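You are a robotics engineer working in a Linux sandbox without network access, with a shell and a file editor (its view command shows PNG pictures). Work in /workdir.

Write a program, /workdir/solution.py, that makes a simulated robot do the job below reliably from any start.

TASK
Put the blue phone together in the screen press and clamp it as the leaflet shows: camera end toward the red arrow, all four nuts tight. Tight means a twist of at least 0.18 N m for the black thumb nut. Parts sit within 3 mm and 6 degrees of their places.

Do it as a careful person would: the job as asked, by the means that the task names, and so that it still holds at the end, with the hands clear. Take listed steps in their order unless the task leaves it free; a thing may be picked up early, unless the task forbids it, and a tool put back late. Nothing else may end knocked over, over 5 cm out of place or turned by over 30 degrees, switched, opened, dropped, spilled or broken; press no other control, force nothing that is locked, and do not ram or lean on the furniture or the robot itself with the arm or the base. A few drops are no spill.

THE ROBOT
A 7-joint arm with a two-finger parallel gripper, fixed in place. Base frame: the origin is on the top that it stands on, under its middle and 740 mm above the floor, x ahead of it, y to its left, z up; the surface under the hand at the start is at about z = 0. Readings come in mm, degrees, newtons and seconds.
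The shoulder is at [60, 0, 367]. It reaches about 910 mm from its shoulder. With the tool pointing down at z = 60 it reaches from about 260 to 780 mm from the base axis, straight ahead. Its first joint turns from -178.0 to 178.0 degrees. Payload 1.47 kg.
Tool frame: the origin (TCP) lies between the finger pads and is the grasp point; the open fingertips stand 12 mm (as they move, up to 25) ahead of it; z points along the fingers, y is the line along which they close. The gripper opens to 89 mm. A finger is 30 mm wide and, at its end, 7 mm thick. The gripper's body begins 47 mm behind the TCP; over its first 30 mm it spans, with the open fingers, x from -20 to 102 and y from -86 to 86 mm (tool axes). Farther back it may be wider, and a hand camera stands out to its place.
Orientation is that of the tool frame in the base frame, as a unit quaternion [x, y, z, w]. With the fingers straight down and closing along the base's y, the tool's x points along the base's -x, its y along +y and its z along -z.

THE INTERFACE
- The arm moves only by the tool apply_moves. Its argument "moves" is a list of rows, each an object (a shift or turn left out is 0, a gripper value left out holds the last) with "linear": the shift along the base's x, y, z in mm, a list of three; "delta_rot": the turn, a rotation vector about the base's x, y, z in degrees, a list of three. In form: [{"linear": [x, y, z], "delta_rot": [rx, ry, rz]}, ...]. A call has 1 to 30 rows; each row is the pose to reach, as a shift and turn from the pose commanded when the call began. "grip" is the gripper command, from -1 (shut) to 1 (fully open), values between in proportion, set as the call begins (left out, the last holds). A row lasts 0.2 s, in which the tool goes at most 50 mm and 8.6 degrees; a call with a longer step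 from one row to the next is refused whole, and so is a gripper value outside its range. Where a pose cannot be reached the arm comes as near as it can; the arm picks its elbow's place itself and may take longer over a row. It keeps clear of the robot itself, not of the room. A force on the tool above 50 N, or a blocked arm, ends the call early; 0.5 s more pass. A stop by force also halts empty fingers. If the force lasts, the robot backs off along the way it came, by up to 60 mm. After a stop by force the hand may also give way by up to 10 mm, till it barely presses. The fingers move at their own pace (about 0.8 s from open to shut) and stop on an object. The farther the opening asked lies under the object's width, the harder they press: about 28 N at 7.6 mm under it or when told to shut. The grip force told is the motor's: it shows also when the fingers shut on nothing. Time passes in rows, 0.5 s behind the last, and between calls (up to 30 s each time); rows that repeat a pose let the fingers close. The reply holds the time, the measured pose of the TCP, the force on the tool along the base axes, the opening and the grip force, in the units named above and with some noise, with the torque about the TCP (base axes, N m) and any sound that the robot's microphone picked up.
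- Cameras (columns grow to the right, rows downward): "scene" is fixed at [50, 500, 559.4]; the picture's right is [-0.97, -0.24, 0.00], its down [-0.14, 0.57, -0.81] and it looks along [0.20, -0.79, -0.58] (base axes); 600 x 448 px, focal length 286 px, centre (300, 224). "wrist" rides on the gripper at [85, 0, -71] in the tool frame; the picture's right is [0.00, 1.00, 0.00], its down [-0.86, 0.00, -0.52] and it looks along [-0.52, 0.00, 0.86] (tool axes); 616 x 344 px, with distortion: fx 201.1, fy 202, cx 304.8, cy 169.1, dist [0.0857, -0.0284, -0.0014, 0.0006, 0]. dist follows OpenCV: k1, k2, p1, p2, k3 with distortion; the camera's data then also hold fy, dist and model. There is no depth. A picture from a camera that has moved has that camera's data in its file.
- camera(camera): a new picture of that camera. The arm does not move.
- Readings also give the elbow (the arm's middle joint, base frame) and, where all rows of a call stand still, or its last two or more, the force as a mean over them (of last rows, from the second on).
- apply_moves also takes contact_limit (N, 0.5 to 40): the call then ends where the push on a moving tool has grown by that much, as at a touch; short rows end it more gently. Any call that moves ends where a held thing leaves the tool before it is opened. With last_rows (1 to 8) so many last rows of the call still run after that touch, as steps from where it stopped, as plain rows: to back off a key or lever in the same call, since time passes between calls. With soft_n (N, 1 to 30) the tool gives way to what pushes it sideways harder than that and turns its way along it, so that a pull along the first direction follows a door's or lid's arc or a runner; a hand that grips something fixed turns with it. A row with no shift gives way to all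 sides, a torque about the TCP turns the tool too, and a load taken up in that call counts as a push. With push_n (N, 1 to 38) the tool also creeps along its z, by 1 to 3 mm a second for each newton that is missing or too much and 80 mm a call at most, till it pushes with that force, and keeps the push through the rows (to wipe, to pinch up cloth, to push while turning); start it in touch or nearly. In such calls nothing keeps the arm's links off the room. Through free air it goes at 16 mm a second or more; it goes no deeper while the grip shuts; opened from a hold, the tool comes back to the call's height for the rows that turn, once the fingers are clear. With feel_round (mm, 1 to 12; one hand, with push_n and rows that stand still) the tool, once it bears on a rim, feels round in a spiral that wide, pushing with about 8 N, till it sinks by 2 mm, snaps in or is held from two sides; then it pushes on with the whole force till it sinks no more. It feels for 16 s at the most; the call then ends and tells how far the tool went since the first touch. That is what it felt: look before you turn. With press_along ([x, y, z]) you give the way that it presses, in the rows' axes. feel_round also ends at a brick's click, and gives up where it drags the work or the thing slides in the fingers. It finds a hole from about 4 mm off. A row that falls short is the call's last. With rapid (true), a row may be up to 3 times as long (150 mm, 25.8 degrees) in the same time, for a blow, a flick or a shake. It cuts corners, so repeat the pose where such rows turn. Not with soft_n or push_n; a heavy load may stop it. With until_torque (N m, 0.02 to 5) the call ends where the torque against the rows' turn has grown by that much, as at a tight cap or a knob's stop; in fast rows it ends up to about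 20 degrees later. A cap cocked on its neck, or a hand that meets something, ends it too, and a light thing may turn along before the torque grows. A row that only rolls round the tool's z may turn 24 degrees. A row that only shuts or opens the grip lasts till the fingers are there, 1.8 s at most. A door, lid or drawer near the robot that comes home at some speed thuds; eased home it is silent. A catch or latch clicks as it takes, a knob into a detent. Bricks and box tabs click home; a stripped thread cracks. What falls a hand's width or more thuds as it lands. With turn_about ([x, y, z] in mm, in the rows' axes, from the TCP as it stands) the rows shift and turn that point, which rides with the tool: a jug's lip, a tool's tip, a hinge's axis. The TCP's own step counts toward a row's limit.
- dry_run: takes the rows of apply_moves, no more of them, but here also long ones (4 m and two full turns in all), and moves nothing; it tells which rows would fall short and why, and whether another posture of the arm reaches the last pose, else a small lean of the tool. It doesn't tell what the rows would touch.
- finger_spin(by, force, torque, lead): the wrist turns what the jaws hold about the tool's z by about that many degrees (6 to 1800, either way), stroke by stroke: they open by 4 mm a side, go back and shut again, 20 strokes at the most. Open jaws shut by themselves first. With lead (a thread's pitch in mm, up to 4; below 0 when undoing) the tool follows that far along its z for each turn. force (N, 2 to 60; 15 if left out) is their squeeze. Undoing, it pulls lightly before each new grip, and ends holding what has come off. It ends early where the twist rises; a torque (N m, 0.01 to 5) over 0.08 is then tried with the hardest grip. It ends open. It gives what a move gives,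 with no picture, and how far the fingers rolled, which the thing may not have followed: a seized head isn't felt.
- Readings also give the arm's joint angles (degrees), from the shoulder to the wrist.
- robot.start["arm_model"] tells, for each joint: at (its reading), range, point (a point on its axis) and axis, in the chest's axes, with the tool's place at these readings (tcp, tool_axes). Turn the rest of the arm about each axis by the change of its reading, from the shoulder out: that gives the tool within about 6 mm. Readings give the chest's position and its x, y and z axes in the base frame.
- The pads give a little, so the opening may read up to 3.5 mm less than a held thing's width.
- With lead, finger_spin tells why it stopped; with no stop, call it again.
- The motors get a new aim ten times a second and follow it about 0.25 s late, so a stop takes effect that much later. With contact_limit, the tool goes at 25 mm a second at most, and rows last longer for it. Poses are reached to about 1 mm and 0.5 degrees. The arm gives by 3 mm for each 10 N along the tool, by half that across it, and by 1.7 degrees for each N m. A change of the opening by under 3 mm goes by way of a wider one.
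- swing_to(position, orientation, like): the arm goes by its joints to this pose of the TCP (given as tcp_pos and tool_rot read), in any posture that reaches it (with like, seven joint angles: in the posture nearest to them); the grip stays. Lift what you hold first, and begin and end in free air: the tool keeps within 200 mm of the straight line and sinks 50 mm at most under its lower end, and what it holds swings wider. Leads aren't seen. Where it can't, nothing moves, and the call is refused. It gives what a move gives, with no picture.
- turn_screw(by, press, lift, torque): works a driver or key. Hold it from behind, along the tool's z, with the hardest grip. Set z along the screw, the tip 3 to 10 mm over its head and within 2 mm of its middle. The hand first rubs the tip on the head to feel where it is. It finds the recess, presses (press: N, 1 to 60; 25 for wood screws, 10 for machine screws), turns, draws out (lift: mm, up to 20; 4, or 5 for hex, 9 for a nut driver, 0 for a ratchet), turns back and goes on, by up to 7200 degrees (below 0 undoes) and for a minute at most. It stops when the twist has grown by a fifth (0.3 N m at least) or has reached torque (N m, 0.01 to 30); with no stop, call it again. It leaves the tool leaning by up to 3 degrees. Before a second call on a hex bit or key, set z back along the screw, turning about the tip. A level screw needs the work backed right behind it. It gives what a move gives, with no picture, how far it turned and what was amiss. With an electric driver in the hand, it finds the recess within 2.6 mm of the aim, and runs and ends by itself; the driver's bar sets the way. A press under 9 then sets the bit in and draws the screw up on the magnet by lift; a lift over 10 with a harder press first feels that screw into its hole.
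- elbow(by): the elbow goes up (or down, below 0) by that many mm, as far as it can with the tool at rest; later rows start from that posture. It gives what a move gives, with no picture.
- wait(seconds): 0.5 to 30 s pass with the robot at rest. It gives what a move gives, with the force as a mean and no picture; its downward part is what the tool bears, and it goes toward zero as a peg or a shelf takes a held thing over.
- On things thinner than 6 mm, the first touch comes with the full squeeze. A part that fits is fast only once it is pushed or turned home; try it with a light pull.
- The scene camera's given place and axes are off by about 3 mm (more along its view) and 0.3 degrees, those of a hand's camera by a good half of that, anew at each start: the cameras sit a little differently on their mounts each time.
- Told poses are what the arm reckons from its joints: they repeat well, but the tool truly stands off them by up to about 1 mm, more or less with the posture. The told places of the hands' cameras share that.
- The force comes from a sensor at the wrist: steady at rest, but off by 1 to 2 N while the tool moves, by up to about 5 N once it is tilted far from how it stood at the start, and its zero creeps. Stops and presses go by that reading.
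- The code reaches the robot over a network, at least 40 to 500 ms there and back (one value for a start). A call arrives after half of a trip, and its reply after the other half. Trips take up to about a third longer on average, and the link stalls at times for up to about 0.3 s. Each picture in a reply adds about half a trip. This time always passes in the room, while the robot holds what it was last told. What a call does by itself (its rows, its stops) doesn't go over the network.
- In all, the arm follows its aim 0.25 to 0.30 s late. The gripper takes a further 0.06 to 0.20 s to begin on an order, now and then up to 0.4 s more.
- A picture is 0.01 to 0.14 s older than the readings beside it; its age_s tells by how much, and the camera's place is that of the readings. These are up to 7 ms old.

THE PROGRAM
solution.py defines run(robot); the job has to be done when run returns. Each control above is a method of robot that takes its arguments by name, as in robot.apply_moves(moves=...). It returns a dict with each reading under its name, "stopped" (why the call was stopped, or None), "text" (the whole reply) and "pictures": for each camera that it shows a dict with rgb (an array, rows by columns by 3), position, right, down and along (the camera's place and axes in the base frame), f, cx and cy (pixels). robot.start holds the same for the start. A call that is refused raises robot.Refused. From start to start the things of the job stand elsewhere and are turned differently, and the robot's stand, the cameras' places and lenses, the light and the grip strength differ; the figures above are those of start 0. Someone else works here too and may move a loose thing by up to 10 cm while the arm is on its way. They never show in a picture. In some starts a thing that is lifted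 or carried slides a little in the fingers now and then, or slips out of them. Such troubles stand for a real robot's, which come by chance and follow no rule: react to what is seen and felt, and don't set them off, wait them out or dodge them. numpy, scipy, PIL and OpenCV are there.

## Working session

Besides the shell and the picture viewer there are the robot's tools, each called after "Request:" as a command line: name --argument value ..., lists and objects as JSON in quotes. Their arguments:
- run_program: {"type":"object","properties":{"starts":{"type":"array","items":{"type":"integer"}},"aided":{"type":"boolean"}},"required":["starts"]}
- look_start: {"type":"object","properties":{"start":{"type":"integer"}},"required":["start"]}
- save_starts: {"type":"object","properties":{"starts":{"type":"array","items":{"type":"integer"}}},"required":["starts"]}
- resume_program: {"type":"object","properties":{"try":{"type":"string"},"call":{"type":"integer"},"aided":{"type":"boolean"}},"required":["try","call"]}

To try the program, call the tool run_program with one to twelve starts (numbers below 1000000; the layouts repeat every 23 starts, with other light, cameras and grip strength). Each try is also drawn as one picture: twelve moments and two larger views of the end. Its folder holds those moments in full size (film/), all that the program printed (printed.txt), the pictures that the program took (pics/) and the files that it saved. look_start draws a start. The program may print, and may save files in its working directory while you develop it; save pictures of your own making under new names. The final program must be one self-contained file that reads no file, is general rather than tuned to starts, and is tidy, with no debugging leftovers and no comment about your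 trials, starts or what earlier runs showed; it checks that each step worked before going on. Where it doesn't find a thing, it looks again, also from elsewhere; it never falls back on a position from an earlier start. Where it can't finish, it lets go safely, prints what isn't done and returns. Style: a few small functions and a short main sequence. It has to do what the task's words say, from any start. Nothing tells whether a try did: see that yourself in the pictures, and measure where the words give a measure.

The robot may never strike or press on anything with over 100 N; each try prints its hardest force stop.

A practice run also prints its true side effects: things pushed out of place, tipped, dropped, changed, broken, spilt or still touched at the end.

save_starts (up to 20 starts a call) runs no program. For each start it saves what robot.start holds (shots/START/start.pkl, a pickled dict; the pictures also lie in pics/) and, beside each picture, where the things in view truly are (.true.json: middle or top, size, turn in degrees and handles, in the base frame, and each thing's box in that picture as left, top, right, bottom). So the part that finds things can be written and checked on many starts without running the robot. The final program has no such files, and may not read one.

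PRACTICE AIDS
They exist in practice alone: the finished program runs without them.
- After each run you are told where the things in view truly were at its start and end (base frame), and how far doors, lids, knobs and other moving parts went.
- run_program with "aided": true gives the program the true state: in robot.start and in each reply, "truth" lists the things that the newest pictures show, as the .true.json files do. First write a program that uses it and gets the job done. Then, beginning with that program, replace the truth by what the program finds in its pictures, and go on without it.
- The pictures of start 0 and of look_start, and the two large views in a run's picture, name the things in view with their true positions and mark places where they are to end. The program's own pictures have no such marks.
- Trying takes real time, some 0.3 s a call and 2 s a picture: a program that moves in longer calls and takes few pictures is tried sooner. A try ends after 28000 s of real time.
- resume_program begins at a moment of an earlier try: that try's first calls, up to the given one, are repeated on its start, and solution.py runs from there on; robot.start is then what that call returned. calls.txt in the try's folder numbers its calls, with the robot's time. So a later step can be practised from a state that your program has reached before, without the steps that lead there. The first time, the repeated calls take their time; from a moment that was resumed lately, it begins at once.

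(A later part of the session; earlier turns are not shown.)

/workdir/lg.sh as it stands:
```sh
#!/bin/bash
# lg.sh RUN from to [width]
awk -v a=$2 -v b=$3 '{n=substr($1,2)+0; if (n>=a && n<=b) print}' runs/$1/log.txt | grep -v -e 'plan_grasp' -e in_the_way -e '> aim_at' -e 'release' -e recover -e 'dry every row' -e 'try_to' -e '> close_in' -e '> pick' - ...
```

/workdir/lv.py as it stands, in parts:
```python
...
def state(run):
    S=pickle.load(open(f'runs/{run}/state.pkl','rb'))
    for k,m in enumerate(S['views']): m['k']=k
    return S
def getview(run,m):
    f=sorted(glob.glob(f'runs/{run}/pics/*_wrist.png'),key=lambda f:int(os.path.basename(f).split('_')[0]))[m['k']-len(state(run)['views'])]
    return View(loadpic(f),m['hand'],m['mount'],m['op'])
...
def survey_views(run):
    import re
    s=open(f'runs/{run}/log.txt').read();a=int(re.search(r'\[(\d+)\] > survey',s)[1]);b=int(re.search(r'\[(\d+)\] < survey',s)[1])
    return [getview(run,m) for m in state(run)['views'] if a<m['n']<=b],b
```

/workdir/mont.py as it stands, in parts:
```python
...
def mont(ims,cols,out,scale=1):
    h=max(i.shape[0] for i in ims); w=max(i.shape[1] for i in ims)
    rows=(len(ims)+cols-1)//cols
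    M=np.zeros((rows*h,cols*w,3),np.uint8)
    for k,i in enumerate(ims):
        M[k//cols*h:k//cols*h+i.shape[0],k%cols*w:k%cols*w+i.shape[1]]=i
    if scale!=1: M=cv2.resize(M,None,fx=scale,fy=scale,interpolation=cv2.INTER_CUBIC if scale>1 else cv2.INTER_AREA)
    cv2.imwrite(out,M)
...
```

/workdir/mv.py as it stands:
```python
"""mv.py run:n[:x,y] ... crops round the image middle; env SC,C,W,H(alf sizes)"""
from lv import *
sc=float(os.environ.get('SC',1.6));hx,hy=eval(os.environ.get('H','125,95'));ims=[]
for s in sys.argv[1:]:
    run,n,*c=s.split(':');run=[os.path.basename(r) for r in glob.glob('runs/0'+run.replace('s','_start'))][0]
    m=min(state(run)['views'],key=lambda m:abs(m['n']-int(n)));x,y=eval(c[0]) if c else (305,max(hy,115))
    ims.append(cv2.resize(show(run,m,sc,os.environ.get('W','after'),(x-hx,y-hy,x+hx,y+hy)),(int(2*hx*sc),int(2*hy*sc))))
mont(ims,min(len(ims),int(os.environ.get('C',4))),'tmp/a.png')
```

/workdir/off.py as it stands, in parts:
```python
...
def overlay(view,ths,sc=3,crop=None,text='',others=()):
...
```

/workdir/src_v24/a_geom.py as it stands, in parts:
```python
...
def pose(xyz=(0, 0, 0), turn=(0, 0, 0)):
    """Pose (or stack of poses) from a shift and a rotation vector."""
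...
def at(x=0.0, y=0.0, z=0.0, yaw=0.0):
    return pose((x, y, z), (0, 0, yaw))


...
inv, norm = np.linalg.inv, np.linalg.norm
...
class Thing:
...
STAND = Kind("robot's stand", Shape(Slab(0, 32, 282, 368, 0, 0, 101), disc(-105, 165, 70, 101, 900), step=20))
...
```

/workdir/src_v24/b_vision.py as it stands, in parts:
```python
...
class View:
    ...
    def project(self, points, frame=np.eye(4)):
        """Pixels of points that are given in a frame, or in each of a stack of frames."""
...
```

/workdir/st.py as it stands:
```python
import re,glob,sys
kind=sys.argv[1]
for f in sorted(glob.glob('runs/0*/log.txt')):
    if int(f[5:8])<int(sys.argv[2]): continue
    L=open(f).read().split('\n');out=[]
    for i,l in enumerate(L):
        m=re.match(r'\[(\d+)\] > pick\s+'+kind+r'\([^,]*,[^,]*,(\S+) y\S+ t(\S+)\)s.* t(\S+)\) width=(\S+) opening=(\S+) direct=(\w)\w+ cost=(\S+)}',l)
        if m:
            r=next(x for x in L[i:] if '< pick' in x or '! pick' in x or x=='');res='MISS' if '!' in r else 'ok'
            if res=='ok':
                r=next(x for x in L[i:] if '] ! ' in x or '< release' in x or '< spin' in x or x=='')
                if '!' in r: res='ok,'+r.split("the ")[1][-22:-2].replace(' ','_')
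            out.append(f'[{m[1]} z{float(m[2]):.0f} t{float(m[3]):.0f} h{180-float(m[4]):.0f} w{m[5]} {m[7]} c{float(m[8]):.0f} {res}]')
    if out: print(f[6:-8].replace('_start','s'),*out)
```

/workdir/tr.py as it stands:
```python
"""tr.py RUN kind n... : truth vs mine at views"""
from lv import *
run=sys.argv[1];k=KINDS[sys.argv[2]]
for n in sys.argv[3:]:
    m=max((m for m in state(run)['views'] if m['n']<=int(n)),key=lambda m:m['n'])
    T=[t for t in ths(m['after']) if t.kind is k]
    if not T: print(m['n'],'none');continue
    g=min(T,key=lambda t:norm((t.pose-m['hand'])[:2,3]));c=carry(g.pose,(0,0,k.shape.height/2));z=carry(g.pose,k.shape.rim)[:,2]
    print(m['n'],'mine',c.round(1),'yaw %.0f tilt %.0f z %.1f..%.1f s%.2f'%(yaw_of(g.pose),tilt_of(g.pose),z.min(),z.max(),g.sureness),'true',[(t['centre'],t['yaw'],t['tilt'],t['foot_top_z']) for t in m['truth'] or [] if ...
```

Request:
run_program --starts '[134,135,136,137,129,141,143,146]' --aided true

```text
start 134: the program ran to its end; ended at 497 s after 254 calls; force stops 0; side effects: none; picture: runs/030_start134/film.png
truly, at the start (base frame, mm): cream corner block middle [402.0, 293.0, 11.0], turned 14.0 degrees; cream corner block middle [296.0, 210.0, 11.0], turned -175.0 degrees; cream corner block middle [319.0, 155.0, 11.0], turned -125.0 degrees; cream corner block middle [153.0, -87.0, 11.0], turned -75.0 degrees; red press pad middle [284.0, 24.0, 4.0], turned 51.0 degrees; red press pad middle [209.0, 62.0, 4.0], turned 47.0 degrees; blue phone body middle [364.0, -270.0, 4.0], turned -36.0 degrees; small main board middle [645.0, -179.0, 11.0], turned -55.0 degrees; slim black battery middle [577.0, -145.0, 11.0], turned -46.0 degrees; white touch screen middle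 [561.0, -307.0, 10.0], turned 45.0 degrees; clear press plate middle [465.0, -12.0, 16.0], turned -49.0 degrees; yellow buffer middle [223.0, -81.0, 5.0], turned 34.0 degrees; yellow buffer middle [513.0, 67.0, 5.0], turned 69.0 degrees; black thumb nut middle [630.0, -66.0, 7.0], turned -31.0 degrees; black thumb nut middle [672.0, -113.0, 7.0], turned -170.0 degrees; black thumb nut middle [501.0, -219.0, 7.0], turned 169.0 degrees
truly, at the end (base frame, mm): cream corner block middle [408.0, -178.0, 23.0], turned -135.0 degrees; cream corner block middle [446.0, -140.0, 23.0], turned -45.0 degrees; cream corner block middle [324.0, -94.0, 23.0], turned 135.0 degrees; cream corner block middle [153.0, -87.0, 11.0], turned -75.0 degrees; red press pad middle [284.0, 24.0, 4.0], turned 51.0 degrees; red press pad middle [209.0, 62.0, 4.0], turned 47.0 degrees; blue phone body middle [364.0, -270.0, 4.0], turned -36.0 degrees; small main board middle [645.0, -179.0, 11.0], turned -55.0 degrees; slim black battery middle [577.0, -145.0, 11.0], turned -46.0 degrees; white touch screen middle [561.0, -307.0, 10.0], turned 45.0 degrees; clear press plate middle [465.0, -12.0, 16.0], turned -49.0 degrees; yellow buffer middle [223.0, -81.0, 5.0], turned 34.0 degrees; yellow buffer middle [513.0, 67.0, 5.0], turned 69.0 degrees; yellow buffer middle [221.0, 167.0, 5.0], turned 88.0 degrees; yellow buffer middle [263.0, 289.0, 5.0], turned 133.0 degrees; black thumb nut middle [630.0, -66.0, 7.0], turned -31.0 degrees
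[205] no way to take the corner block
[208] no way to take the corner block
[211] no way to take the corner block
[214] no way to take the corner block
[217] no way to take the corner block
[220] no way to take the corner block
[223] no way to take the corner block
[226] no way to take the corner block
[229] no way to take the corner block
[232] no way to take the corner block
[235] no way to take the corner block
[238] no way to take the corner block
[241] no way to take the corner block
[244] no way to take the corner block
[247] no way to take the corner block
[250] no way to take the corner block
Stopped: no way to take the corner block. Not done: fit a corner block, fit a press pad, fit a phone body, fit a battery, fit a main board, fit a touch screen, fit a press pad, fit a press plate, fit a buffer, fit a buffer, fit a buffer, fit a buffer, fit a thumb nut, fit a thumb nut, fit a thumb nut, fit a thumb nut, try a nut for tightness, try a nut for tightness, try a nut for tightness, try a nut for tightness.
calls 254 pics 73 cpu 136 wall 569

start 135: the program ran to its end; ended at 1927 s after 752 calls; force stops 1, the hardest at 55 N; side effects: none; picture: runs/030_start135/film.png
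truly, at the start (base frame, mm): cream corner block middle [87.0, -329.0, 11.0], turned 156.0 degrees; cream corner block middle [362.0, -62.0, 11.0], turned 26.0 degrees; cream corner block middle [289.0, -230.0, 11.0], turned -97.0 degrees; cream corner block middle [359.0, -214.0, 11.0], turned 173.0 degrees; red press pad middle [192.0, -155.0, 4.0], turned 1.0 degrees; red press pad middle [202.0, -75.0, 4.0], turned 174.0 degrees; blue phone body middle [103.0, -519.0, 4.0], turned 11.0 degrees; small main board middle [238.0, -525.0, 3.0], turned -80.0 degrees; slim black battery middle [336.0, -514.0, 11.0], turned -92.0 degrees; white touch screen middle [200.0, -603.0, 10.0], turned -1.0 degrees; clear press plate middle [330.0, -363.0, 16.0], turned -89.0 degrees; yellow buffer middle [-28.0, -242.0, 5.0], turned 164.0 degrees; yellow buffer middle [416.0, -7.0, 5.0], turned 125.0 degrees; yellow buffer middle [97.0, -248.0, 5.0], turned 11.0 degrees; yellow buffer middle [425.0, -93.0, 5.0], turned -94.0 degrees; black thumb nut middle [315.0, -161.0, 7.0], turned 94.0 degrees
truly, at the end (base frame, mm): cream corner block middle [163.0, -414.0, 23.0], turned -180.0 degrees; cream corner block middle [217.0, -414.0, 23.0], turned -90.0 degrees; cream corner block middle [162.0, -296.0, 23.0], turned 90.0 degrees; cream corner block middle [217.0, -296.0, 23.0], turned 0.0 degrees; red press pad middle [190.0, -354.0, 34.0], turned 90.0 degrees; clear press plate middle [191.0, -356.0, 54.0], turned -90.0 degrees; black thumb nut middle [150.0, -269.0, 62.0], turned -58.0 degrees; black thumb nut middle [230.0, -269.0, 62.0], turned -64.0 degrees; black thumb nut middle [150.0, -441.0, 62.0], turned -16.0 degrees; black thumb nut middle [230.0, -441.0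, 62.0], turned 87.0 degrees; press leaflet middle [514.0, -339.0, 133.0], turned -93.0 degrees; black dust cap middle [230.0, 1.0, 14.0], turned -90.0 degrees; black dust cap middle [230.0, 45.0, 14.0], turned -90.0 degrees; white cell spacer middle [150.0, 65.0, 6.0], turned -88.0 degrees
[327] the fingers missed the main board
The phone is assembled and clamped.
calls 752 pics 143 cpu 202 wall 1477

start 136: the program ran to its end; ended at 2332 s after 895 calls; force stops 1, the hardest at 50 N; side effects: none; picture: runs/030_start136/film.png
truly, at the start (base frame, mm): cream corner block middle [321.0, -129.0, 11.0], turned -156.0 degrees; cream corner block middle [345.0, 156.0, 11.0], turned 32.0 degrees; cream corner block middle [277.0, -189.0, 11.0], turned 136.0 degrees; cream corner block middle [423.0, 264.0, 11.0], turned 131.0 degrees; red press pad middle [359.0, 19.0, 4.0], turned 51.0 degrees; red press pad middle [224.0, 3.0, 4.0], turned 42.0 degrees; blue phone body middle [576.0, -195.0, 4.0], turned 43.0 degrees; small main board middle [716.0, -178.0, 11.0], turned -47.0 degrees; slim black battery middle [676.0, -118.0, 9.0], turned -30.0 degrees; white touch screen middle [580.0, -349.0, 7.0], turned 40.0 degrees; clear press plate middle [561.0, -3.0, 16.0], turned -44.0 degrees; yellow buffer middle [307.0, 69.0, 5.0], turned 134.0 degrees; yellow buffer middle [490.0, -54.0, 5.0], turned 42.0 degrees; yellow buffer middle [375.0, 229.0, 5.0], turned -118.0 degrees; yellow buffer middle [484.0, 98.0, 5.0], turned -159.0 degrees; black thumb nut middle [385.0, -180.0, 7.0], turned 126.0 degrees
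truly, at the end (base frame, mm): cream corner block middle [434.0, -55.0, 23.0], turned 45.0 degrees; cream corner block middle [518.0, -139.0, 23.0], turned -44.0 degrees; cream corner block middle [479.0, -178.0, 23.0], turned -134.0 degrees; cream corner block middle [395.0, -94.0, 23.0], turned 135.0 degrees; red press pad middle [455.0, -116.0, 34.0], turned -45.0 degrees; clear press plate middle [456.0, -117.0, 54.0], turned -45.0 degrees; black thumb nut middle [367.0, -84.0, 62.0], turned 91.0 degrees; black thumb nut middle [489.0, -206.0, 62.0], turned -85.0 degrees; black thumb nut middle [545.0, -149.0, 62.0], turned -138.0 degrees; black thumb nut middle [424.0, -28.0, 62.0], turned 85.0 degrees; black dust cap middle [233.0, 163.0, 14.0], turned -45.0 degrees; press leaflet middle [679.0, 129.0, 133.0], turned -46.0 degrees; black dust cap middle [202.0, 194.0, 14.0], turned -45.0 degrees; white cell spacer middle [131.0, 152.0, 6.0], turned -43.0 degrees; blue button cap middle [172.0, 224.0, 14.0], turned -45.0 degrees
[219] something is in the way of the hand
[567] the buffer has moved
[784] the thumb nut is gone
The phone is assembled and clamped.
calls 895 pics 167 cpu 240 wall 1708

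start 137: the program ran to its end; ended at 2372 s after 975 calls; force stops 0; side effects: none; picture: runs/030_start137/film.png
truly, at the start (base frame, mm): cream corner block middle [412.0, 170.0, 11.0], turned 143.0 degrees; cream corner block middle [424.0, -271.0, 11.0], turned 176.0 degrees; cream corner block middle [503.0, 247.0, 11.0], turned 148.0 degrees; cream corner block middle [322.0, 40.0, 11.0], turned -144.0 degrees; red press pad middle [413.0, -18.0, 4.0], turned -138.0 degrees; red press pad middle [249.0, -38.0, 4.0], turned 42.0 degrees; blue phone body middle [519.0, -352.0, 4.0], turned -22.0 degrees; small main board middle [742.0, -230.0, 12.0], turned -45.0 degrees; slim black battery middle [715.0, -154.0, 9.0], turned -41.0 degrees; white touch screen middle [683.0, -321.0, 10.0], turned 51.0 degrees; clear press plate middle [594.0, -54.0, 16.0], turned -47.0 degrees; yellow buffer middle [380.0, 215.0, 5.0], turned 51.0 degrees; yellow buffer middle [385.0, 91.0, 5.0], turned -133.0 degrees; yellow buffer middle [515.0, 78.0, 5.0], turned -132.0 degrees; yellow buffer middle [246.0, 59.0, 5.0], turned 66.0 degrees; black thumb nut middle [837.0, -195.0, 7.0], turned -123.0 degrees
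truly, at the end (base frame, mm): cream corner block middle [469.0, -91.0, 23.0], turned 45.0 degrees; cream corner block middle [514.0, -213.0, 23.0], turned -135.0 degrees; cream corner block middle [553.0, -174.0, 23.0], turned -44.0 degrees; cream corner block middle [430.0, -130.0, 23.0], turned 135.0 degrees; red press pad middle [492.0, -152.0, 34.0], turned -45.0 degrees; red press pad middle [491.0, -153.0, 16.0], turned 135.0 degrees; blue phone body middle [491.0, -152.0, 24.0], turned -45.0 degrees; clear press plate middle [492.0, -152.0, 54.0], turned -45.0 degrees; black thumb nut middle [402.0, -120.0, 62.0], turned -164.0 degrees; black thumb nut middle [581.0, -185.0, 62.0], turned 95.0 degrees; black thumb nut middle [524.0, -241.0, 62.0], turned -4.0 degrees; black thumb nut middle [459.0, -63.0, 62.0], turned 41.0 degrees; press leaflet middle [734.0, 91.0, 133.0], turned -45.0 degrees; white cell spacer middle [166.0, 117.0, 6.0], turned -43.0 degrees
[310] the fingers missed the corner block
[378] the press pad slipped out of the fingers
[509] the touch screen slipped out of the fingers
[592] the press plate has slid in the fingers
[714] something is in the way of the hand
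[717] something is in the way of the hand
The phone is assembled and clamped.
calls 975 pics 193 cpu 270 wall 1780

start 129: the program ran to its end; ended at 2006 s after 757 calls; force stops 0; side effects: none; picture: runs/030_start129/film.png
truly, at the start (base frame, mm): cream corner block middle [371.0, 209.0, 11.0], turned -29.0 degrees; cream corner block middle [256.0, -121.0, 11.0], turned -69.0 degrees; cream corner block middle [419.0, 146.0, 11.0], turned 162.0 degrees; cream corner block middle [417.0, 282.0, 11.0], turned -165.0 degrees; red press pad middle [323.0, 42.0, 4.0], turned 49.0 degrees; red press pad middle [219.0, 104.0, 4.0], turned -134.0 degrees; blue phone body middle [488.0, -233.0, 4.0], turned -153.0 degrees; small main board middle [684.0, -161.0, 12.0], turned -45.0 degrees; slim black battery middle [620.0, -103.0, 11.0], turned -38.0 degrees; white touch screen middle [617.0, -242.0, 10.0], turned 41.0 degrees; clear press plate middle [509.0, 19.0, 16.0], turned -42.0 degrees; yellow buffer middle [300.0, 214.0, 5.0], turned -54.0 degrees; yellow buffer middle [301.0, 151.0, 5.0], turned -91.0 degrees; yellow buffer middle [391.0, 101.0, 5.0], turned 158.0 degrees; yellow buffer middle [450.0, 359.0, 5.0], turned 91.0 degrees; black thumb nut middle [555.0, -125.0, 7.0], turned -144.0 degrees
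truly, at the end (base frame, mm): cream corner block middle [398.0, -20.0, 23.0], turned 45.0 degrees; cream corner block middle [482.0, -104.0, 23.0], turned -45.0 degrees; cream corner block middle [360.0, -59.0, 23.0], turned 135.0 degrees; cream corner block middle [443.0, -142.0, 23.0], turned -135.0 degrees; red press pad middle [421.0, -82.0, 16.0], turned -45.0 degrees; red press pad middle [420.0, -81.0, 34.0], turned 135.0 degrees; blue phone body middle [421.0, -81.0, 24.0], turned -45.0 degrees; clear press plate middle [421.0, -81.0, 54.0], turned -45.0 degrees; black thumb nut middle [510.0, -114.0, 62.0], turned 176.0 degrees; black thumb nut middle [453.0, -170.0, 62.0], turned -23.0 degrees; black thumb nut middle [388.0, 8.0, 62.0], turned -116.0 degrees; black thumb nut middle [332.0, -49.0, 62.0], turned -43.0 degrees; press leaflet middle [664.0, 162.0, 133.0], turned -45.0 degrees; white cell spacer middle [95.0, 187.0, 6.0], turned -43.0 degrees
The phone is assembled and clamped.
calls 757 pics 141 cpu 209 wall 1529

start 141: the program ran to its end; ended at 792 s after 390 calls; force stops 0; side effects: none; picture: runs/030_start141/film.png
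truly, at the start (base frame, mm): cream corner block middle [160.0, 465.0, 11.0], turned -14.0 degrees; cream corner block middle [379.0, 465.0, 11.0], turned 105.0 degrees; cream corner block middle [524.0, 401.0, 11.0], turned -3.0 degrees; cream corner block middle [375.0, 392.0, 11.0], turned 73.0 degrees; red press pad middle [242.0, 308.0, 4.0], turned -14.0 degrees; red press pad middle [263.0, 399.0, 4.0], turned 2.0 degrees; blue phone body middle [285.0, -185.0, 4.0], turned 178.0 degrees; small main board middle [372.0, -97.0, 12.0], turned -85.0 degrees; slim black battery middle [392.0, 6.0, 10.0], turned -97.0 degrees; white touch screen middle [231.0, -102.0, 10.0], turned 3.0 degrees; clear press plate middle [389.0, 178.0, 16.0], turned -98.0 degrees; yellow buffer middle [73.0, 448.0, 5.0], turned 87.0 degrees; yellow buffer middle [353.0, 325.0, 5.0], turned -3.0 degrees; yellow buffer middle [439.0, 405.0, 5.0], turned -12.0 degrees; yellow buffer middle [120.0, 252.0, 5.0], turned -170.0 degrees; black thumb nut middle [434.0, -66.0, 7.0], turned 144.0 degrees
truly, at the end (base frame, mm): cream corner block middle [267.0, 86.0, 23.0], turned -90.0 degrees; cream corner block middle [212.0, 204.0, 23.0], turned 90.0 degrees; cream corner block middle [267.0, 204.0, 23.0], turned -1.0 degrees; cream corner block middle [212.0, 86.0, 23.0], turned -180.0 degrees; red press pad middle [236.0, 146.0, 27.0], turned -91.0 degrees; red press pad middle [263.0, 399.0, 4.0], turned 2.0 degrees; blue phone body middle [285.0, -185.0, 4.0], turned 178.0 degrees; small main board middle [372.0, -97.0, 12.0], turned -85.0 degrees; slim black battery middle [392.0, 6.0, 10.0], turned -97.0 degrees; white touch screen middle [231.0, -102.0, 10.0], turned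 3.0 degrees; clear press plate middle [389.0, 178.0, 16.0], turned -98.0 degrees; yellow buffer middle [73.0, 448.0, 5.0], turned 87.0 degrees; yellow buffer middle [353.0, 325.0, 5.0], turned -3.0 degrees; yellow buffer middle [439.0, 405.0, 5.0], turned -12.0 degrees; yellow buffer middle [120.0, 252.0, 5.0], turned -170.0 degrees; black thumb nut middle [434.0, -66.0, 7.0], turned 144.0 degrees
[179] the corner block has moved
[210] the corner block is not where it seemed to be
[228] the corner block slipped out of the fingers
[268] the press pad slipped out of the fingers
[287] no way to take the press pad
[294] no way to take the press pad
[301] no way to take the press pad
[308] no way to take the press pad
[316] no way to take the press pad
[323] no way to take the press pad
[330] no way to take the press pad
[337] no way to take the press pad
[344] no way to take the press pad
[351] no way to take the press pad
[358] no way to take the press pad
[365] no way to take the press pad
[372] no way to take the press pad
[379] no way to take the press pad
[386] no way to take the press pad
Stopped: no way to take the press pad. Not done: fit a press pad, fit a phone body, fit a battery, fit a main board, fit a touch screen, fit a press pad, fit a press plate, fit a buffer, fit a buffer, fit a buffer, fit a buffer, fit a thumb nut, fit a thumb nut, fit a thumb nut, fit a thumb nut, try a nut for tightness, try a nut for tightness, try a nut for tightness, try a nut for tightness.
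calls 390 pics 118 cpu 345 wall 977

start 143: the program ran to its end; ended at 2205 s after 805 calls; force stops 0; side effects: none; picture: runs/030_start143/film.png
truly, at the start (base frame, mm): cream corner block middle [351.0, 157.0, 11.0], turned -79.0 degrees; cream corner block middle [391.0, -220.0, 11.0], turned -43.0 degrees; cream corner block middle [408.0, 212.0, 11.0], turned 110.0 degrees; cream corner block middle [464.0, 289.0, 11.0], turned -97.0 degrees; red press pad middle [342.0, -89.0, 4.0], turned 67.0 degrees; red press pad middle [400.0, 99.0, 4.0], turned 47.0 degrees; blue phone body middle [477.0, -425.0, 4.0], turned -58.0 degrees; small main board middle [779.0, -222.0, 10.0], turned -37.0 degrees; slim black battery middle [656.0, -199.0, 2.0], turned -59.0 degrees; white touch screen middle [545.0, -391.0, 6.0], turned 28.0 degrees; clear press plate middle [587.0, -40.0, 16.0], turned -48.0 degrees; yellow buffer middle [474.0, 49.0, 5.0], turned -133.0 degrees; yellow buffer middle [230.0, -64.0, 5.0], turned 174.0 degrees; yellow buffer middle [515.0, 101.0, 5.0], turned 71.0 degrees; yellow buffer middle [498.0, 148.0, 5.0], turned 107.0 degrees; black thumb nut middle [747.0, -126.0, 7.0], turned -62.0 degrees
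truly, at the end (base frame, mm): cream corner block middle [553.0, -174.0, 23.0], turned -45.0 degrees; cream corner block middle [469.0, -90.0, 23.0], turned 45.0 degrees; cream corner block middle [430.0, -130.0, 23.0], turned 135.0 degrees; cream corner block middle [514.0, -214.0, 23.0], turned -135.0 degrees; red press pad middle [491.0, -153.0, 34.0], turned -45.0 degrees; red press pad middle [491.0, -152.0, 16.0], turned -44.0 degrees; blue phone body middle [492.0, -152.0, 24.0], turned -45.0 degrees; white touch screen middle [493.0, -151.0, 29.0], turned -45.0 degrees; clear press plate middle [492.0, -152.0, 54.0], turned -45.0 degrees; black thumb nut middle [402.0, -120.0, 62.0], turned -97.0 degrees; black thumb nut middle [459.0, -63.0, 62.0], turned 128.0 degrees; black thumb nut middle [524.0, -241.0, 62.0], turned 8.0 degrees; black thumb nut middle [581.0, -185.0, 62.0], turned 154.0 degrees; press leaflet middle [734.0, 91.0, 133.0], turned -45.0 degrees; white cell spacer middle [166.0, 117.0, 6.0], turned -43.0 degrees
[351] the fingers missed the main board
The phone is assembled and clamped.
calls 805 pics 149 cpu 212 wall 1607

start 146: the program ran to its end; ended at 1333 s after 672 calls; force stops 0; side effects: none; picture: runs/030_start146/film.png
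truly, at the start (base frame, mm): cream corner block middle [311.0, -119.0, 11.0], turned -48.0 degrees; cream corner block middle [391.0, 229.0, 11.0], turned -40.0 degrees; cream corner block middle [397.0, 320.0, 11.0], turned 28.0 degrees; cream corner block middle [425.0, 184.0, 11.0], turned 68.0 degrees; red press pad middle [298.0, 24.0, 4.0], turned 47.0 degrees; red press pad middle [228.0, 68.0, 4.0], turned 41.0 degrees; blue phone body middle [446.0, -304.0, 4.0], turned -61.0 degrees; small main board middle [614.0, -86.0, 12.0], turned -14.0 degrees; slim black battery middle [560.0, -177.0, 2.0], turned -64.0 degrees; white touch screen middle [634.0, -258.0, 9.0], turned 47.0 degrees; clear press plate middle [511.0, 51.0, 16.0], turned -36.0 degrees; yellow buffer middle [354.0, 195.0, 5.0], turned 20.0 degrees; yellow buffer middle [342.0, 259.0, 5.0], turned 28.0 degrees; yellow buffer middle [260.0, 199.0, 5.0], turned 23.0 degrees; yellow buffer middle [352.0, 105.0, 5.0], turned 45.0 degrees; black thumb nut middle [683.0, -60.0, 7.0], turned -30.0 degrees
truly, at the end (base frame, mm): cream corner block middle [398.0, -20.0, 23.0], turned 45.0 degrees; cream corner block middle [360.0, -59.0, 23.0], turned 135.0 degrees; cream corner block middle [443.0, -142.0, 23.0], turned -135.0 degrees; cream corner block middle [482.0, -104.0, 23.0], turned -45.0 degrees; red press pad middle [421.0, -82.0, 16.0], turned -45.0 degrees; red press pad middle [228.0, 68.0, 4.0], turned 41.0 degrees; blue phone body middle [421.0, -81.0, 24.0], turned -45.0 degrees; small main board middle [448.0, -110.0, 24.0], turned -44.0 degrees; slim black battery middle [411.0, -72.0, 24.0], turned -45.0 degrees; white touch screen middle [435.0, -355.0, 1.0], turned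 52.0 degrees; clear press plate middle [511.0, 51.0, 16.0], turned -36.0 degrees; yellow buffer middle [354.0, 195.0, 5.0], turned 20.0 degrees; yellow buffer middle [342.0, 259.0, 5.0], turned 28.0 degrees; yellow buffer middle [352.0, 105.0, 5.0], turned 45.0 degrees; black thumb nut middle [683.0, -60.0, 7.0], turned -30.0 degrees; black thumb nut middle [360.0, -170.0, 7.0], turned -146.0 degrees
[216] the corner block has moved
[221] the corner block is not where it seemed to be
[386] the fingers missed the touch screen
[406] the fingers missed the touch screen
[421] the fingers missed the touch screen
[436] the fingers missed the touch screen
[458] the fingers missed the touch screen
[473] the touch screen slipped out of the fingers
[507] the touch screen slipped out of the fingers
[540] the fingers missed the touch screen
[552] the fingers missed the touch screen
[564] the fingers missed the touch screen
[576] the fingers missed the touch screen
[588] the fingers missed the touch screen
[600] the fingers missed the touch screen
[612] the fingers missed the touch screen
[650] the touch screen slipped out of the fingers
Stopped: the touch screen slipped out of the fingers. Not done: fit a touch screen, fit a press pad, fit a press plate, fit a buffer, fit a buffer, fit a buffer, fit a buffer, fit a thumb nut, fit a thumb nut, fit a thumb nut, fit a thumb nut, try a nut for tightness, try a nut for tightness, try a nut for tightness, try a nut for tightness.
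calls 672 pics 138 cpu 244 wall 1083
```

```bash
cd /workdir; python3 st.py screen 30; python3 tr.py 030_start146 screen 381 401 416 431 453 468 535 547| cut -c1-150;  ./lg.sh 030_start146 376 560 175 | grep "close_in\|'cl': 2\|grip': 0.06"; python3 mv.py 30s134:205 30s141:287 30s141:294 30s146:381 30s146:401 30s146:453 30s146:535 30s146:547
```

```text
30s129 [363 z9 t0 h0 w57 T c0 ok]
30s135 [372 z9 t0 h0 w57 T c0 ok]
30s136 [417 z6 t6 h6 w57 T c0 ok]
30s137 [502 z9 t0 h0 w57 T c0 ok,screen_slipped_out_o] [539 z32 t5 h5 w57 T c2 ok]
30s143 [269 z4 t4 h4 w57 F c5 ok] [425 z0 t0 h0 w57 T c5 ok]
30s146 [380 z8 t15 h1 w57 F c15 MISS] [400 z7 t14 h0 w57 F c16 MISS] [415 z7 t13 h6 w57 F c19 MISS] [430 z6 t11 h4 w57 F c25 MISS] [452 z5 t10 h3 w57 F c27 MISS] [467 z4 t9 h2 w57 F c26 MISS] [500 z4 t9 h2 w57 F c30 MISS] [534 z6 t11 h4 w57 F c27 MISS] [549 z0 t0 h0 w57 T c27 MISS] [561 z0 t0 h0 w57 T c28 MISS] [573 z0 t0 h0 w57 T c30 MISS] [585 z0 t0 h0 w57 T c31 MISS] [597 z0 t0 h0 w57 T c32 MISS] [609 z0 t0 h0 w57 T c34 MISS] [621 z0 t0 h0 w57 F c36 ok] [642 z0 t0 h0 w57 T c5 ok,screen_slipped_out_o]
380 mine [ 634.4 -256.6    9. ] yaw 47 tilt 15 z 0.0..18.1 s0.94 true [([634.0, -258.0, 9.0], 47.0, 15, [0.0, 18.0])]
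400 mine [ 638.2 -260.4    8.3] yaw 45 tilt 14 z 0.0..16.7 s0.93 true [([638.0, -261.0, 8.0], 45.0, 13, [0.0, 16.0])]
415 mine [ 643.2 -263.3    7.8] yaw 45 tilt 13 z 0.0..15.6 s0.94 true [([642.0, -264.0, 7.0], 45.0, 12, [0.0, 14.0])]
430 mine [ 648.  -266.9    6.9] yaw 45 tilt 11 z 0.0..13.8 s0.93 true [([648.0, -268.0, 6.0], 45.0, 10, [0.0, 13.0])]
452 mine [ 647.7 -267.2    6.3] yaw 45 tilt 10 z 0.0..12.7 s0.92 true [([648.0, -268.0, 6.0], 45.0, 10, [0.0, 13.0])]
467 none
534 mine [ 652.  -267.9    6.8] yaw 48 tilt 11 z 0.0..13.6 s0.93 true [([652.0, -268.0, 6.0], 48.0, 10, [0.0, 12.0])]
544 mine [ 656.  -269.8    1.2] yaw 46 tilt 0 z -0.0..2.4 s0.92 true [([655.0, -271.0, 1.0], 46.0, 0, [0.0, 3.0])]
[380] < close_in {hand=(664.0,-224.2,22.3 y-132.8 t178.7) width=57 opening=69 direct=False cost=15.09} screen(634.2,-256.4,7.9 y47.2 t15.3)s0.94
[382] mv 11 {'cl': 2} 740.9 [663.5,-224.5,19.9] F [-0.4,0.4,0.8] op 68.9 0.0 j57 30 96 row 7: touch
[384] mv 3 {'grip': 0.06} 743.8 [666.1,-225.9,25.8] F [-0.9,0.0,8.3] op 49.1 6.8 j57 30 96 
[400] < close_in {hand=(637.7,-260.0,21.6 y45.3 t179.6) width=57 opening=64 direct=False cost=15.50} screen(638.0,-260.1,7.2 y45.3 t13.9)s0.93
[402] mv 9 {'cl': 2} 785.0 [637.5,-260.5,22.5] F [-0.5,0.0,1.4] op 63.7 0.5 j57 -8 -64 row 4: touch
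[404] mv 3 {'grip': 0.06} 787.9 [639.6,-261.3,25.7] F [-0.8,0.5,7.6] op 48.9 5.3 j57 -8 -64 
[415] < close_in {hand=(624.2,-283.8,24.7 y-135.4 t174.4) width=57 opening=64 direct=False cost=18.52} screen(643.0,-263.1,6.6 y44.6 t12.6)s0.94
[417] mv 9 {'cl': 2} 818.9 [625.5,-283.7,23.6] F [-0.4,0.1,0.9] op 64.0 0.1 j57 27 94 row 5: touch
[419] mv 3 {'grip': 0.06} 821.7 [627.4,-284.9,27.8] F [-0.7,0.9,8.5] op 49.7 7.2 j57 27 93 
[430] < close_in {hand=(662.6,-253.1,23.7 y-134.6 t176.1) width=57 opening=61 direct=False cost=24.96} screen(647.8,-266.8,5.7 y45.4 t10.8)s0.93
[432] mv 8 {'cl': 2} 852.6 [662.6,-252.9,23.2] F [-0.4,0.3,0.6] op 60.8 0.1 j57 27 98 row 5: touch
[434] mv 3 {'grip': 0.06} 856.0 [661.6,-252.6,25.6] F [-8.3,4.8,10.9] op 52.9 16.1 j57 27 98 
[452] < close_in {hand=(665.0,-250.6,23.4 y45.2 t176.6) width=57 opening=61 direct=False cost=26.59} screen(647.5,-267.1,5.2 y45.2 t10.4)s0.92
[454] mv 8 {'cl': 2} 898.3 [665.3,-250.3,23.0] F [-0.1,-0.1,0.7] op 60.8 0.0 j57 -10 -63 row 3: touch
[456] mv 3 {'grip': 0.06} 901.8 [664.4,-249.1,25.5] F [-11.1,4.9,11.1] op 52.9 17.2 j57 -10 -62 
[467] < close_in {hand=(627.8,-287.0,22.7 y44.9 t177.9) width=57 opening=64 direct=False cost=26.48} screen(647.3,-266.9,4.5 y44.9 t9.1)s0.94
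[469] mv 9 {'cl': 2} 931.0 [628.5,-287.7,21.8] F [-0.4,-0.1,0.7] op 64.0 0.1 j57 -9 -67 row 3: touch
[471] mv 3 {'grip': 0.06} 934.4 [627.4,-286.8,24.1] F [-9.4,5.2,11.4] op 54.0 21.2 j57 -9 -66 
[500] < close_in {hand=(631.6,-289.1,22.5 y46.6 t178.3) width=57 opening=64 direct=False cost=30.21} screen(650.5,-268.5,4.5 y46.6 t8.7)s0.93
[502] mv 8 {'cl': 2} 991.3 [631.5,-288.8,21.4] F [-0.7,0.2,1.1] op 63.2 0.0 j57 -7 -69 row 3: touch
[504] mv 3 {'grip': 0.06} 994.2 [628.4,-285.8,23.5] F [-15.1,7.8,13.7] op 54.8 23.3 j57 -7 -68 
[534] < close_in {hand=(686.8,-230.1,23.6 y48.2 t176.3) width=57 opening=61 direct=False cost=26.72} screen(651.8,-267.8,5.6 y48.2 t10.6)s0.93
[536] mv 8 {'cl': 2} 1051.4 [687.7,-229.9,23.1] F [-1.0,-0.1,3.0] op 60.8 0.1 j57 -8 -65 row 6: touch
[538] mv 3 {'grip': 0.06} 1054.1 [689.5,-230.3,27.1] F [-0.6,0.5,7.9] op 49.7 6.0 j57 -8 -65 
[549] < close_in {hand=(636.4,-290.3,21.4 y46.5 t180.0) width=57 opening=61 direct=True cost=26.74} screen(655.7,-270.0,0.0 y46.5 t0.0)s0.92
```

View /workdir/tmp/a.png

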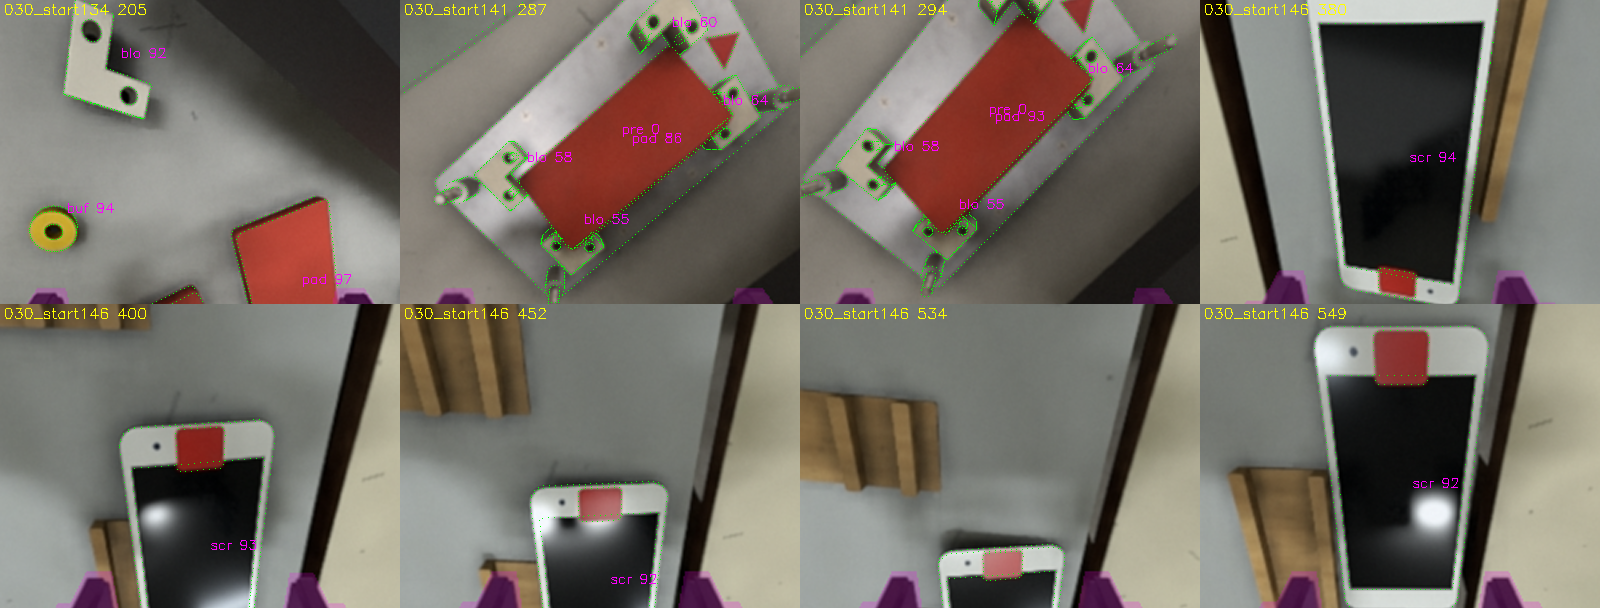

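```bash
cd /workdir && cat gr.py; python3 gr.py 030_start141 287 pad | cut -c1-200 | head -14;  python3 gr.py 030_start134 205 block | cut -c1-200 | head; grep -m1 "^\[287\] < inspect" runs/030_start141/log.txt | cut -c1-200
```

```text
from lv import *
run,n,kn=sys.argv[1],int(sys.argv[2]),sys.argv[3]
a,bench,m=restore(run,n);thing=min((t for t in bench.things if t.kind is KINDS[kn] and not t.placed),key=lambda t:norm((t.pose-m['hand'])[:2,3]));obstacles=bench.besides(thing)
thing.pose=at(z=-carry(thing.pose,thing.kind.shape.rim)[:,2].min(initial=0))@thing.pose
bench.heights[bench.covered_by(thing)]=0
for width, (local, cost0, square) in grasp_table(thing.kind, False).items():
    hands = thing.pose @ local
    wanted = grip_depth(thing, hands[square], width).max()
    hands[:, 2, 3] -= np.minimum(carry(hands, finger_corners(width))[..., 2].min(1) - (wanted > 3), 0)
    ok=in_reach(hands) & in_reach(hands @ STAND_OFF);hands,cost0,square=hands[ok],cost0[ok],square[ok]
    st=strain(hands);k=np.argsort(cost0+st)[:1500];hands,cost0,square,st=hands[k],cost0[k],square[k],st[k]
    depth = grip_depth(thing, hands, width) / wanted
    crowding, openings = crowding_of(bench, hands, width, obstacles)
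    tot=cost0+st+crowding+8 * ramp(depth, 0.95, 0.35) + 100 * (depth < 0.35)
    print('width',width,'wanted %.1f'%wanted,len(hands),'square',square.sum())
    for k in np.argsort(tot)[:int(os.environ.get('N',3))]: print('   tot %.1f base %.1f strain %.1f depth %.2f crowd %.1f op %d elev %.0f st %.0f'%(tot[k],cost0[k],st[k],depth[k],crowding[k],openings[k],tilt_of(hands[k])-90,stretch(hands[k])),hands[k][:3,3].round(),(inv(thing.pose)@hands[k])[:2,2].round(2),'yaw %.0f'%yaw_of(hands[k]))
c=((thing.pose[:3,3]-bench.grid[0,0])[:2]/4).astype(int)
ims=[]
for ch in (1.0-bench.bare,bench.heights/67):
    im=cv2.cvtColor(cv2.resize((255-255*ch[c[1]-30:c[1]+30,c[0]-30:c[0]+30]).astype('u1'),None,fx=8,fy=8,interpolation=0),8)
    for t in bench.things:
        for p in carry(t.pose,t.kind.shape.rim): cv2.circle(im,tuple((((p-bench.grid[0,0])[:2]/4-c+30.5)*8).astype(int).tolist()),1,(0,160,0))
    ims.append(im[::-1])
ims.append(cv2.resize(show(run,m,1.4),(860,480)))
cv2.imwrite('tmp/a.png',np.hstack(ims))
width 57 wanted 4.6 1500 square 70
   tot 104.0 base 0.0 strain 0.0 depth 1.00 crowd 104.0 op 69 elev 66 st 258 [243. 146.  42.] [-0. -0.] yaw -91
   tot 104.0 base 0.0 strain 0.0 depth 1.00 crowd 104.0 op 69 elev 66 st 258 [243. 146.  42.] [-0.  0.] yaw 89
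   tot 104.2 base 0.2 strain 0.0 depth 1.00 crowd 104.0 op 69 elev 66 st 256 [243. 142.  42.] [-0. -0.] yaw -91
width 28 wanted 5.5 191 square 0
   tot 106.8 base 2.4 strain 0.0 depth 1.00 crowd 104.4 op 40 elev 66 st 163 [165. -84.  30.] [ 0.   -0.41] yaw 15
   tot 107.0 base 2.0 strain 0.5 depth 1.00 crowd 104.5 op 40 elev 70 st 148 [163. -84.  29.] [ 0.   -0.34] yaw 15
   tot 107.0 base 2.4 strain 0.0 depth 1.00 crowd 104.6 op 40 elev 66 st 181 [156. -99.  30.] [-0.41 -0.  ] yaw -75
[287] < inspect [ pad(234.0,146.3,20.8 y-90.9 t23.5)s0.86] pad(234.0,146.3,20.8 y-90.9 t23.5)s0.86 cpu 0.4
```

```bash
cd /workdir && python3 - <<'E'
from lv import *
run='030_start134';S=state(run);ims=[]
st=Thing(STAND,at())
for n in (205,214):
    m=min(S['views'],key=lambda m:abs(m['n']-n));v=getview(run,m);ims.append(overlay(v,[st],sc=1,others=[]))
vs,_=survey_views(run)
vs=sorted(vs,key=lambda v:norm(v.pose[:2,3]-[150,-150]))[:2]
ims+=[overlay(v,[st],sc=1,others=[]) for v in vs]
mont(ims,2,'tmp/a.png')
E
```

```text
(no output)
```

View /workdir/tmp/a.png

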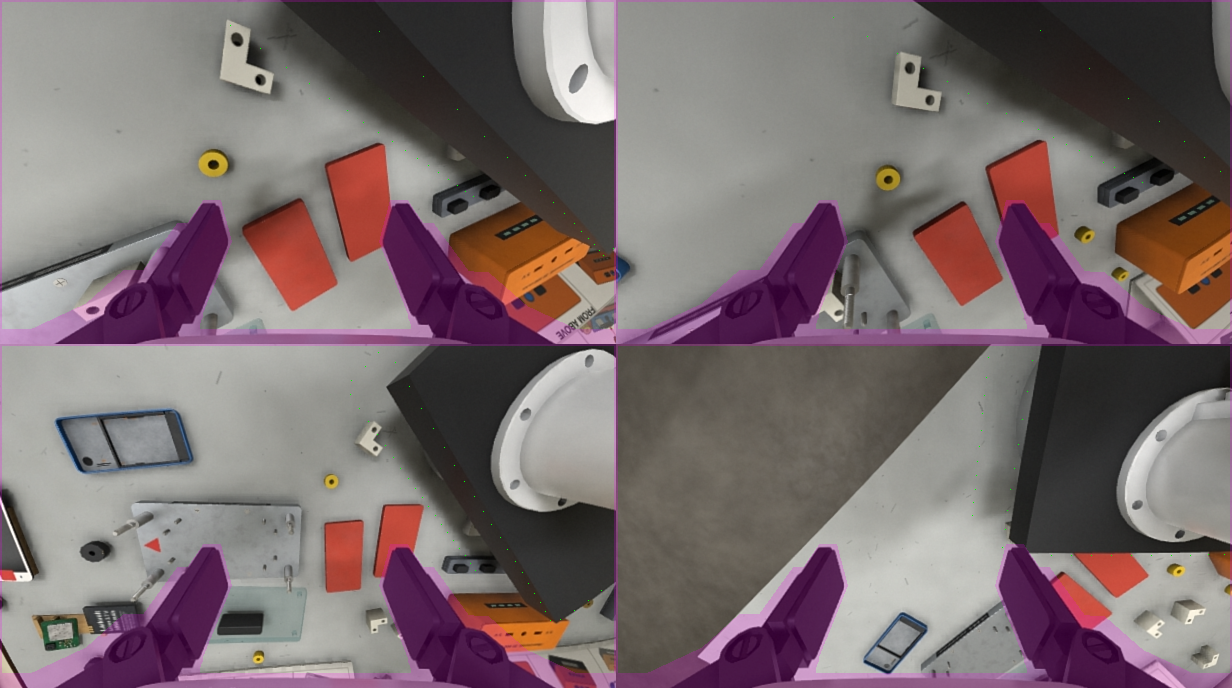

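```bash
cd /workdir && python3 - <<'E'
from lv import *
vs,_=survey_views('030_start134')
v=sorted(vs,key=lambda v:norm(v.pose[:2,3]-[150,-150]))[0]
for z in (50,60,70,80,100): print(z,v.project(np.array([[141,-152,z],[141,216,z]])).round().tolist())
E
./lg.sh 030_start146 548 652 175 | grep "close_in\|'cl': 2\|grip': 0.06\|left"; sed -n '/^def refine/,/^def spot_specks/p' src/b_vision.py; python3 gr.py 030_start146 549 screen
```

```text
50 [[361.0, 28.0], [510.0, 250.0]]
60 [[365.0, 25.0], [517.0, 256.0]]
70 [[370.0, 21.0], [525.0, 261.0]]
80 [[375.0, 16.0], [534.0, 267.0]]
100 [[387.0, 6.0], [552.0, 279.0]]
[549] < close_in {hand=(636.4,-290.3,21.4 y46.5 t180.0) width=57 opening=61 direct=True cost=26.74} screen(655.7,-270.0,0.0 y46.5 t0.0)s0.92
[561] < close_in {hand=(650.6,-275.6,21.4 y-133.5 t180.0) width=57 opening=61 direct=True cost=28.38} screen(656.1,-269.8,0.0 y46.5 t0.0)s0.93
[573] < close_in {hand=(672.5,-252.1,21.4 y-133.5 t180.0) width=57 opening=64 direct=True cost=30.48} screen(655.9,-269.5,0.0 y46.5 t0.0)s0.90
[585] < close_in {hand=(649.7,-276.3,21.4 y46.5 t180.0) width=57 opening=61 direct=True cost=31.40} screen(655.2,-270.5,0.0 y46.5 t0.0)s0.90
[597] < close_in {hand=(669.5,-255.7,21.4 y46.4 t180.0) width=57 opening=64 direct=True cost=32.43} screen(655.7,-270.2,0.0 y46.4 t0.0)s0.92
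[609] < close_in {hand=(636.5,-290.0,21.4 y-133.6 t180.0) width=57 opening=61 direct=True cost=34.02} screen(655.8,-269.8,0.0 y46.4 t0.0)s0.92
[621] < close_in {hand=(691.3,-232.5,21.4 y-133.6 t180.0) width=57 opening=69 direct=False cost=35.84} screen(655.8,-269.8,0.0 y46.4 t0.0)s0.91
[623] mv 11 {'cl': 2} 1246.8 [691.1,-232.4,19.0] F [-0.2,-0.1,0.6] op 68.9 0.7 j57 26 100 row 6: touch
[625] mv 3 {'grip': 0.06} 1249.7 [692.2,-232.9,21.8] F [-0.5,0.2,4.3] op 57.2 25.8 j57 26 100 
[642] < close_in {hand=(441.6,-358.7,21.4 y52.4 t180.0) width=57 opening=69 direct=True cost=5.35} screen(441.6,-358.7,0.0 y52.4 t0.0)s0.89
[644] mv 11 {'cl': 2} 1290.3 [441.4,-358.0,19.2] F [-0.3,-0.1,0.8] op 68.9 0.1 j57 -26 -77 row 5: touch
[646] mv 3 {'grip': 0.06} 1293.1 [442.3,-358.9,22.2] F [-0.5,0.0,5.1] op 57.2 25.4 j57 -26 -77 
[649] mv 23 {} 1296.9 [442.8,-353.4,50.6] F [1.0,0.7,1.0] op 46.7 0.0 j57 -24 -77 row 4: the held thing left the tool; the commanded pose is now the measured one
def refine(thing, views, doubt, others):
    """A copy of the thing, moved within the doubt to where it fits the views best."""
    guess, doubt = copy(thing), np.array([*doubt[:5], doubt[5] if thing.kind.period or thing.tumbled else 0.01])
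    search_pose(guess, views, doubt, others)
    edges = fit_edges(guess, views, doubt / 2, others, prior=thing.pose) / thing.kind.clarity
    sunk = -carry(guess.pose, guess.kind.shape.rim)[:, 2].min(initial=0)
    guess.sureness = np.sqrt(edges * likeness(guess, views, others)) - 0.1 * ramp(sunk, 1.5, 5)
    guess.pose = at(z=sunk) @ guess.pose
    return guess


def measure(thing, views, others=()):
    """Turns a rough pose into an exact one, flat unless the views say otherwise; returns how sure it is."""
    if thing.tumbled:
        best = refine(thing, views, TUMBLED, others)
        thing.pose, thing.sureness = best.pose, best.sureness
        return thing.sureness
    top, level = carry(thing.pose, thing.kind.shape.slabs[0].top * UP), thing.pose[2, 3]
    flat = at(*top[:2], level * (level > 11), yaw_of(thing.pose))
    best = refine(Thing(thing.kind, flat), views, LYING, others)
    for turn in thing.kind.lookalike:
        if 0.2 < best.sureness < 0.8:
            best = max(best, refine(Thing(thing.kind, flat @ at(yaw=turn)), views, LYING, others), key=sureness_of)
    for start in (best, thing):
        free = refine(start, views, LEANING, others) if start.sureness > 0.2 and best.sureness < 0.88 else best
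        if free.sureness > best.sureness + (0.2 if thing.kind.shape.small else 0.05):
            best = free
    thing.pose, thing.sureness = best.pose, best.sureness
    return thing.sureness


def spot_specks(kind, views, middle, known, others):
width 57 wanted 2.1 1416 square 70
   tot 24.7 base 0.6 strain 0.0 depth 0.55 crowd 18.8 op 64 elev 90 st 580 [ 642. -284.   21.] [ 0. -0.] yaw 46
   tot 24.7 base 0.6 strain 0.0 depth 0.55 crowd 18.8 op 64 elev 90 st 580 [ 642. -284.   21.] [-0.  0.] yaw -134
   tot 24.8 base 0.8 strain 0.0 depth 0.55 crowd 18.6 op 64 elev 90 st 579 [ 639. -287.   21.] [ 0. -0.] yaw 46
```

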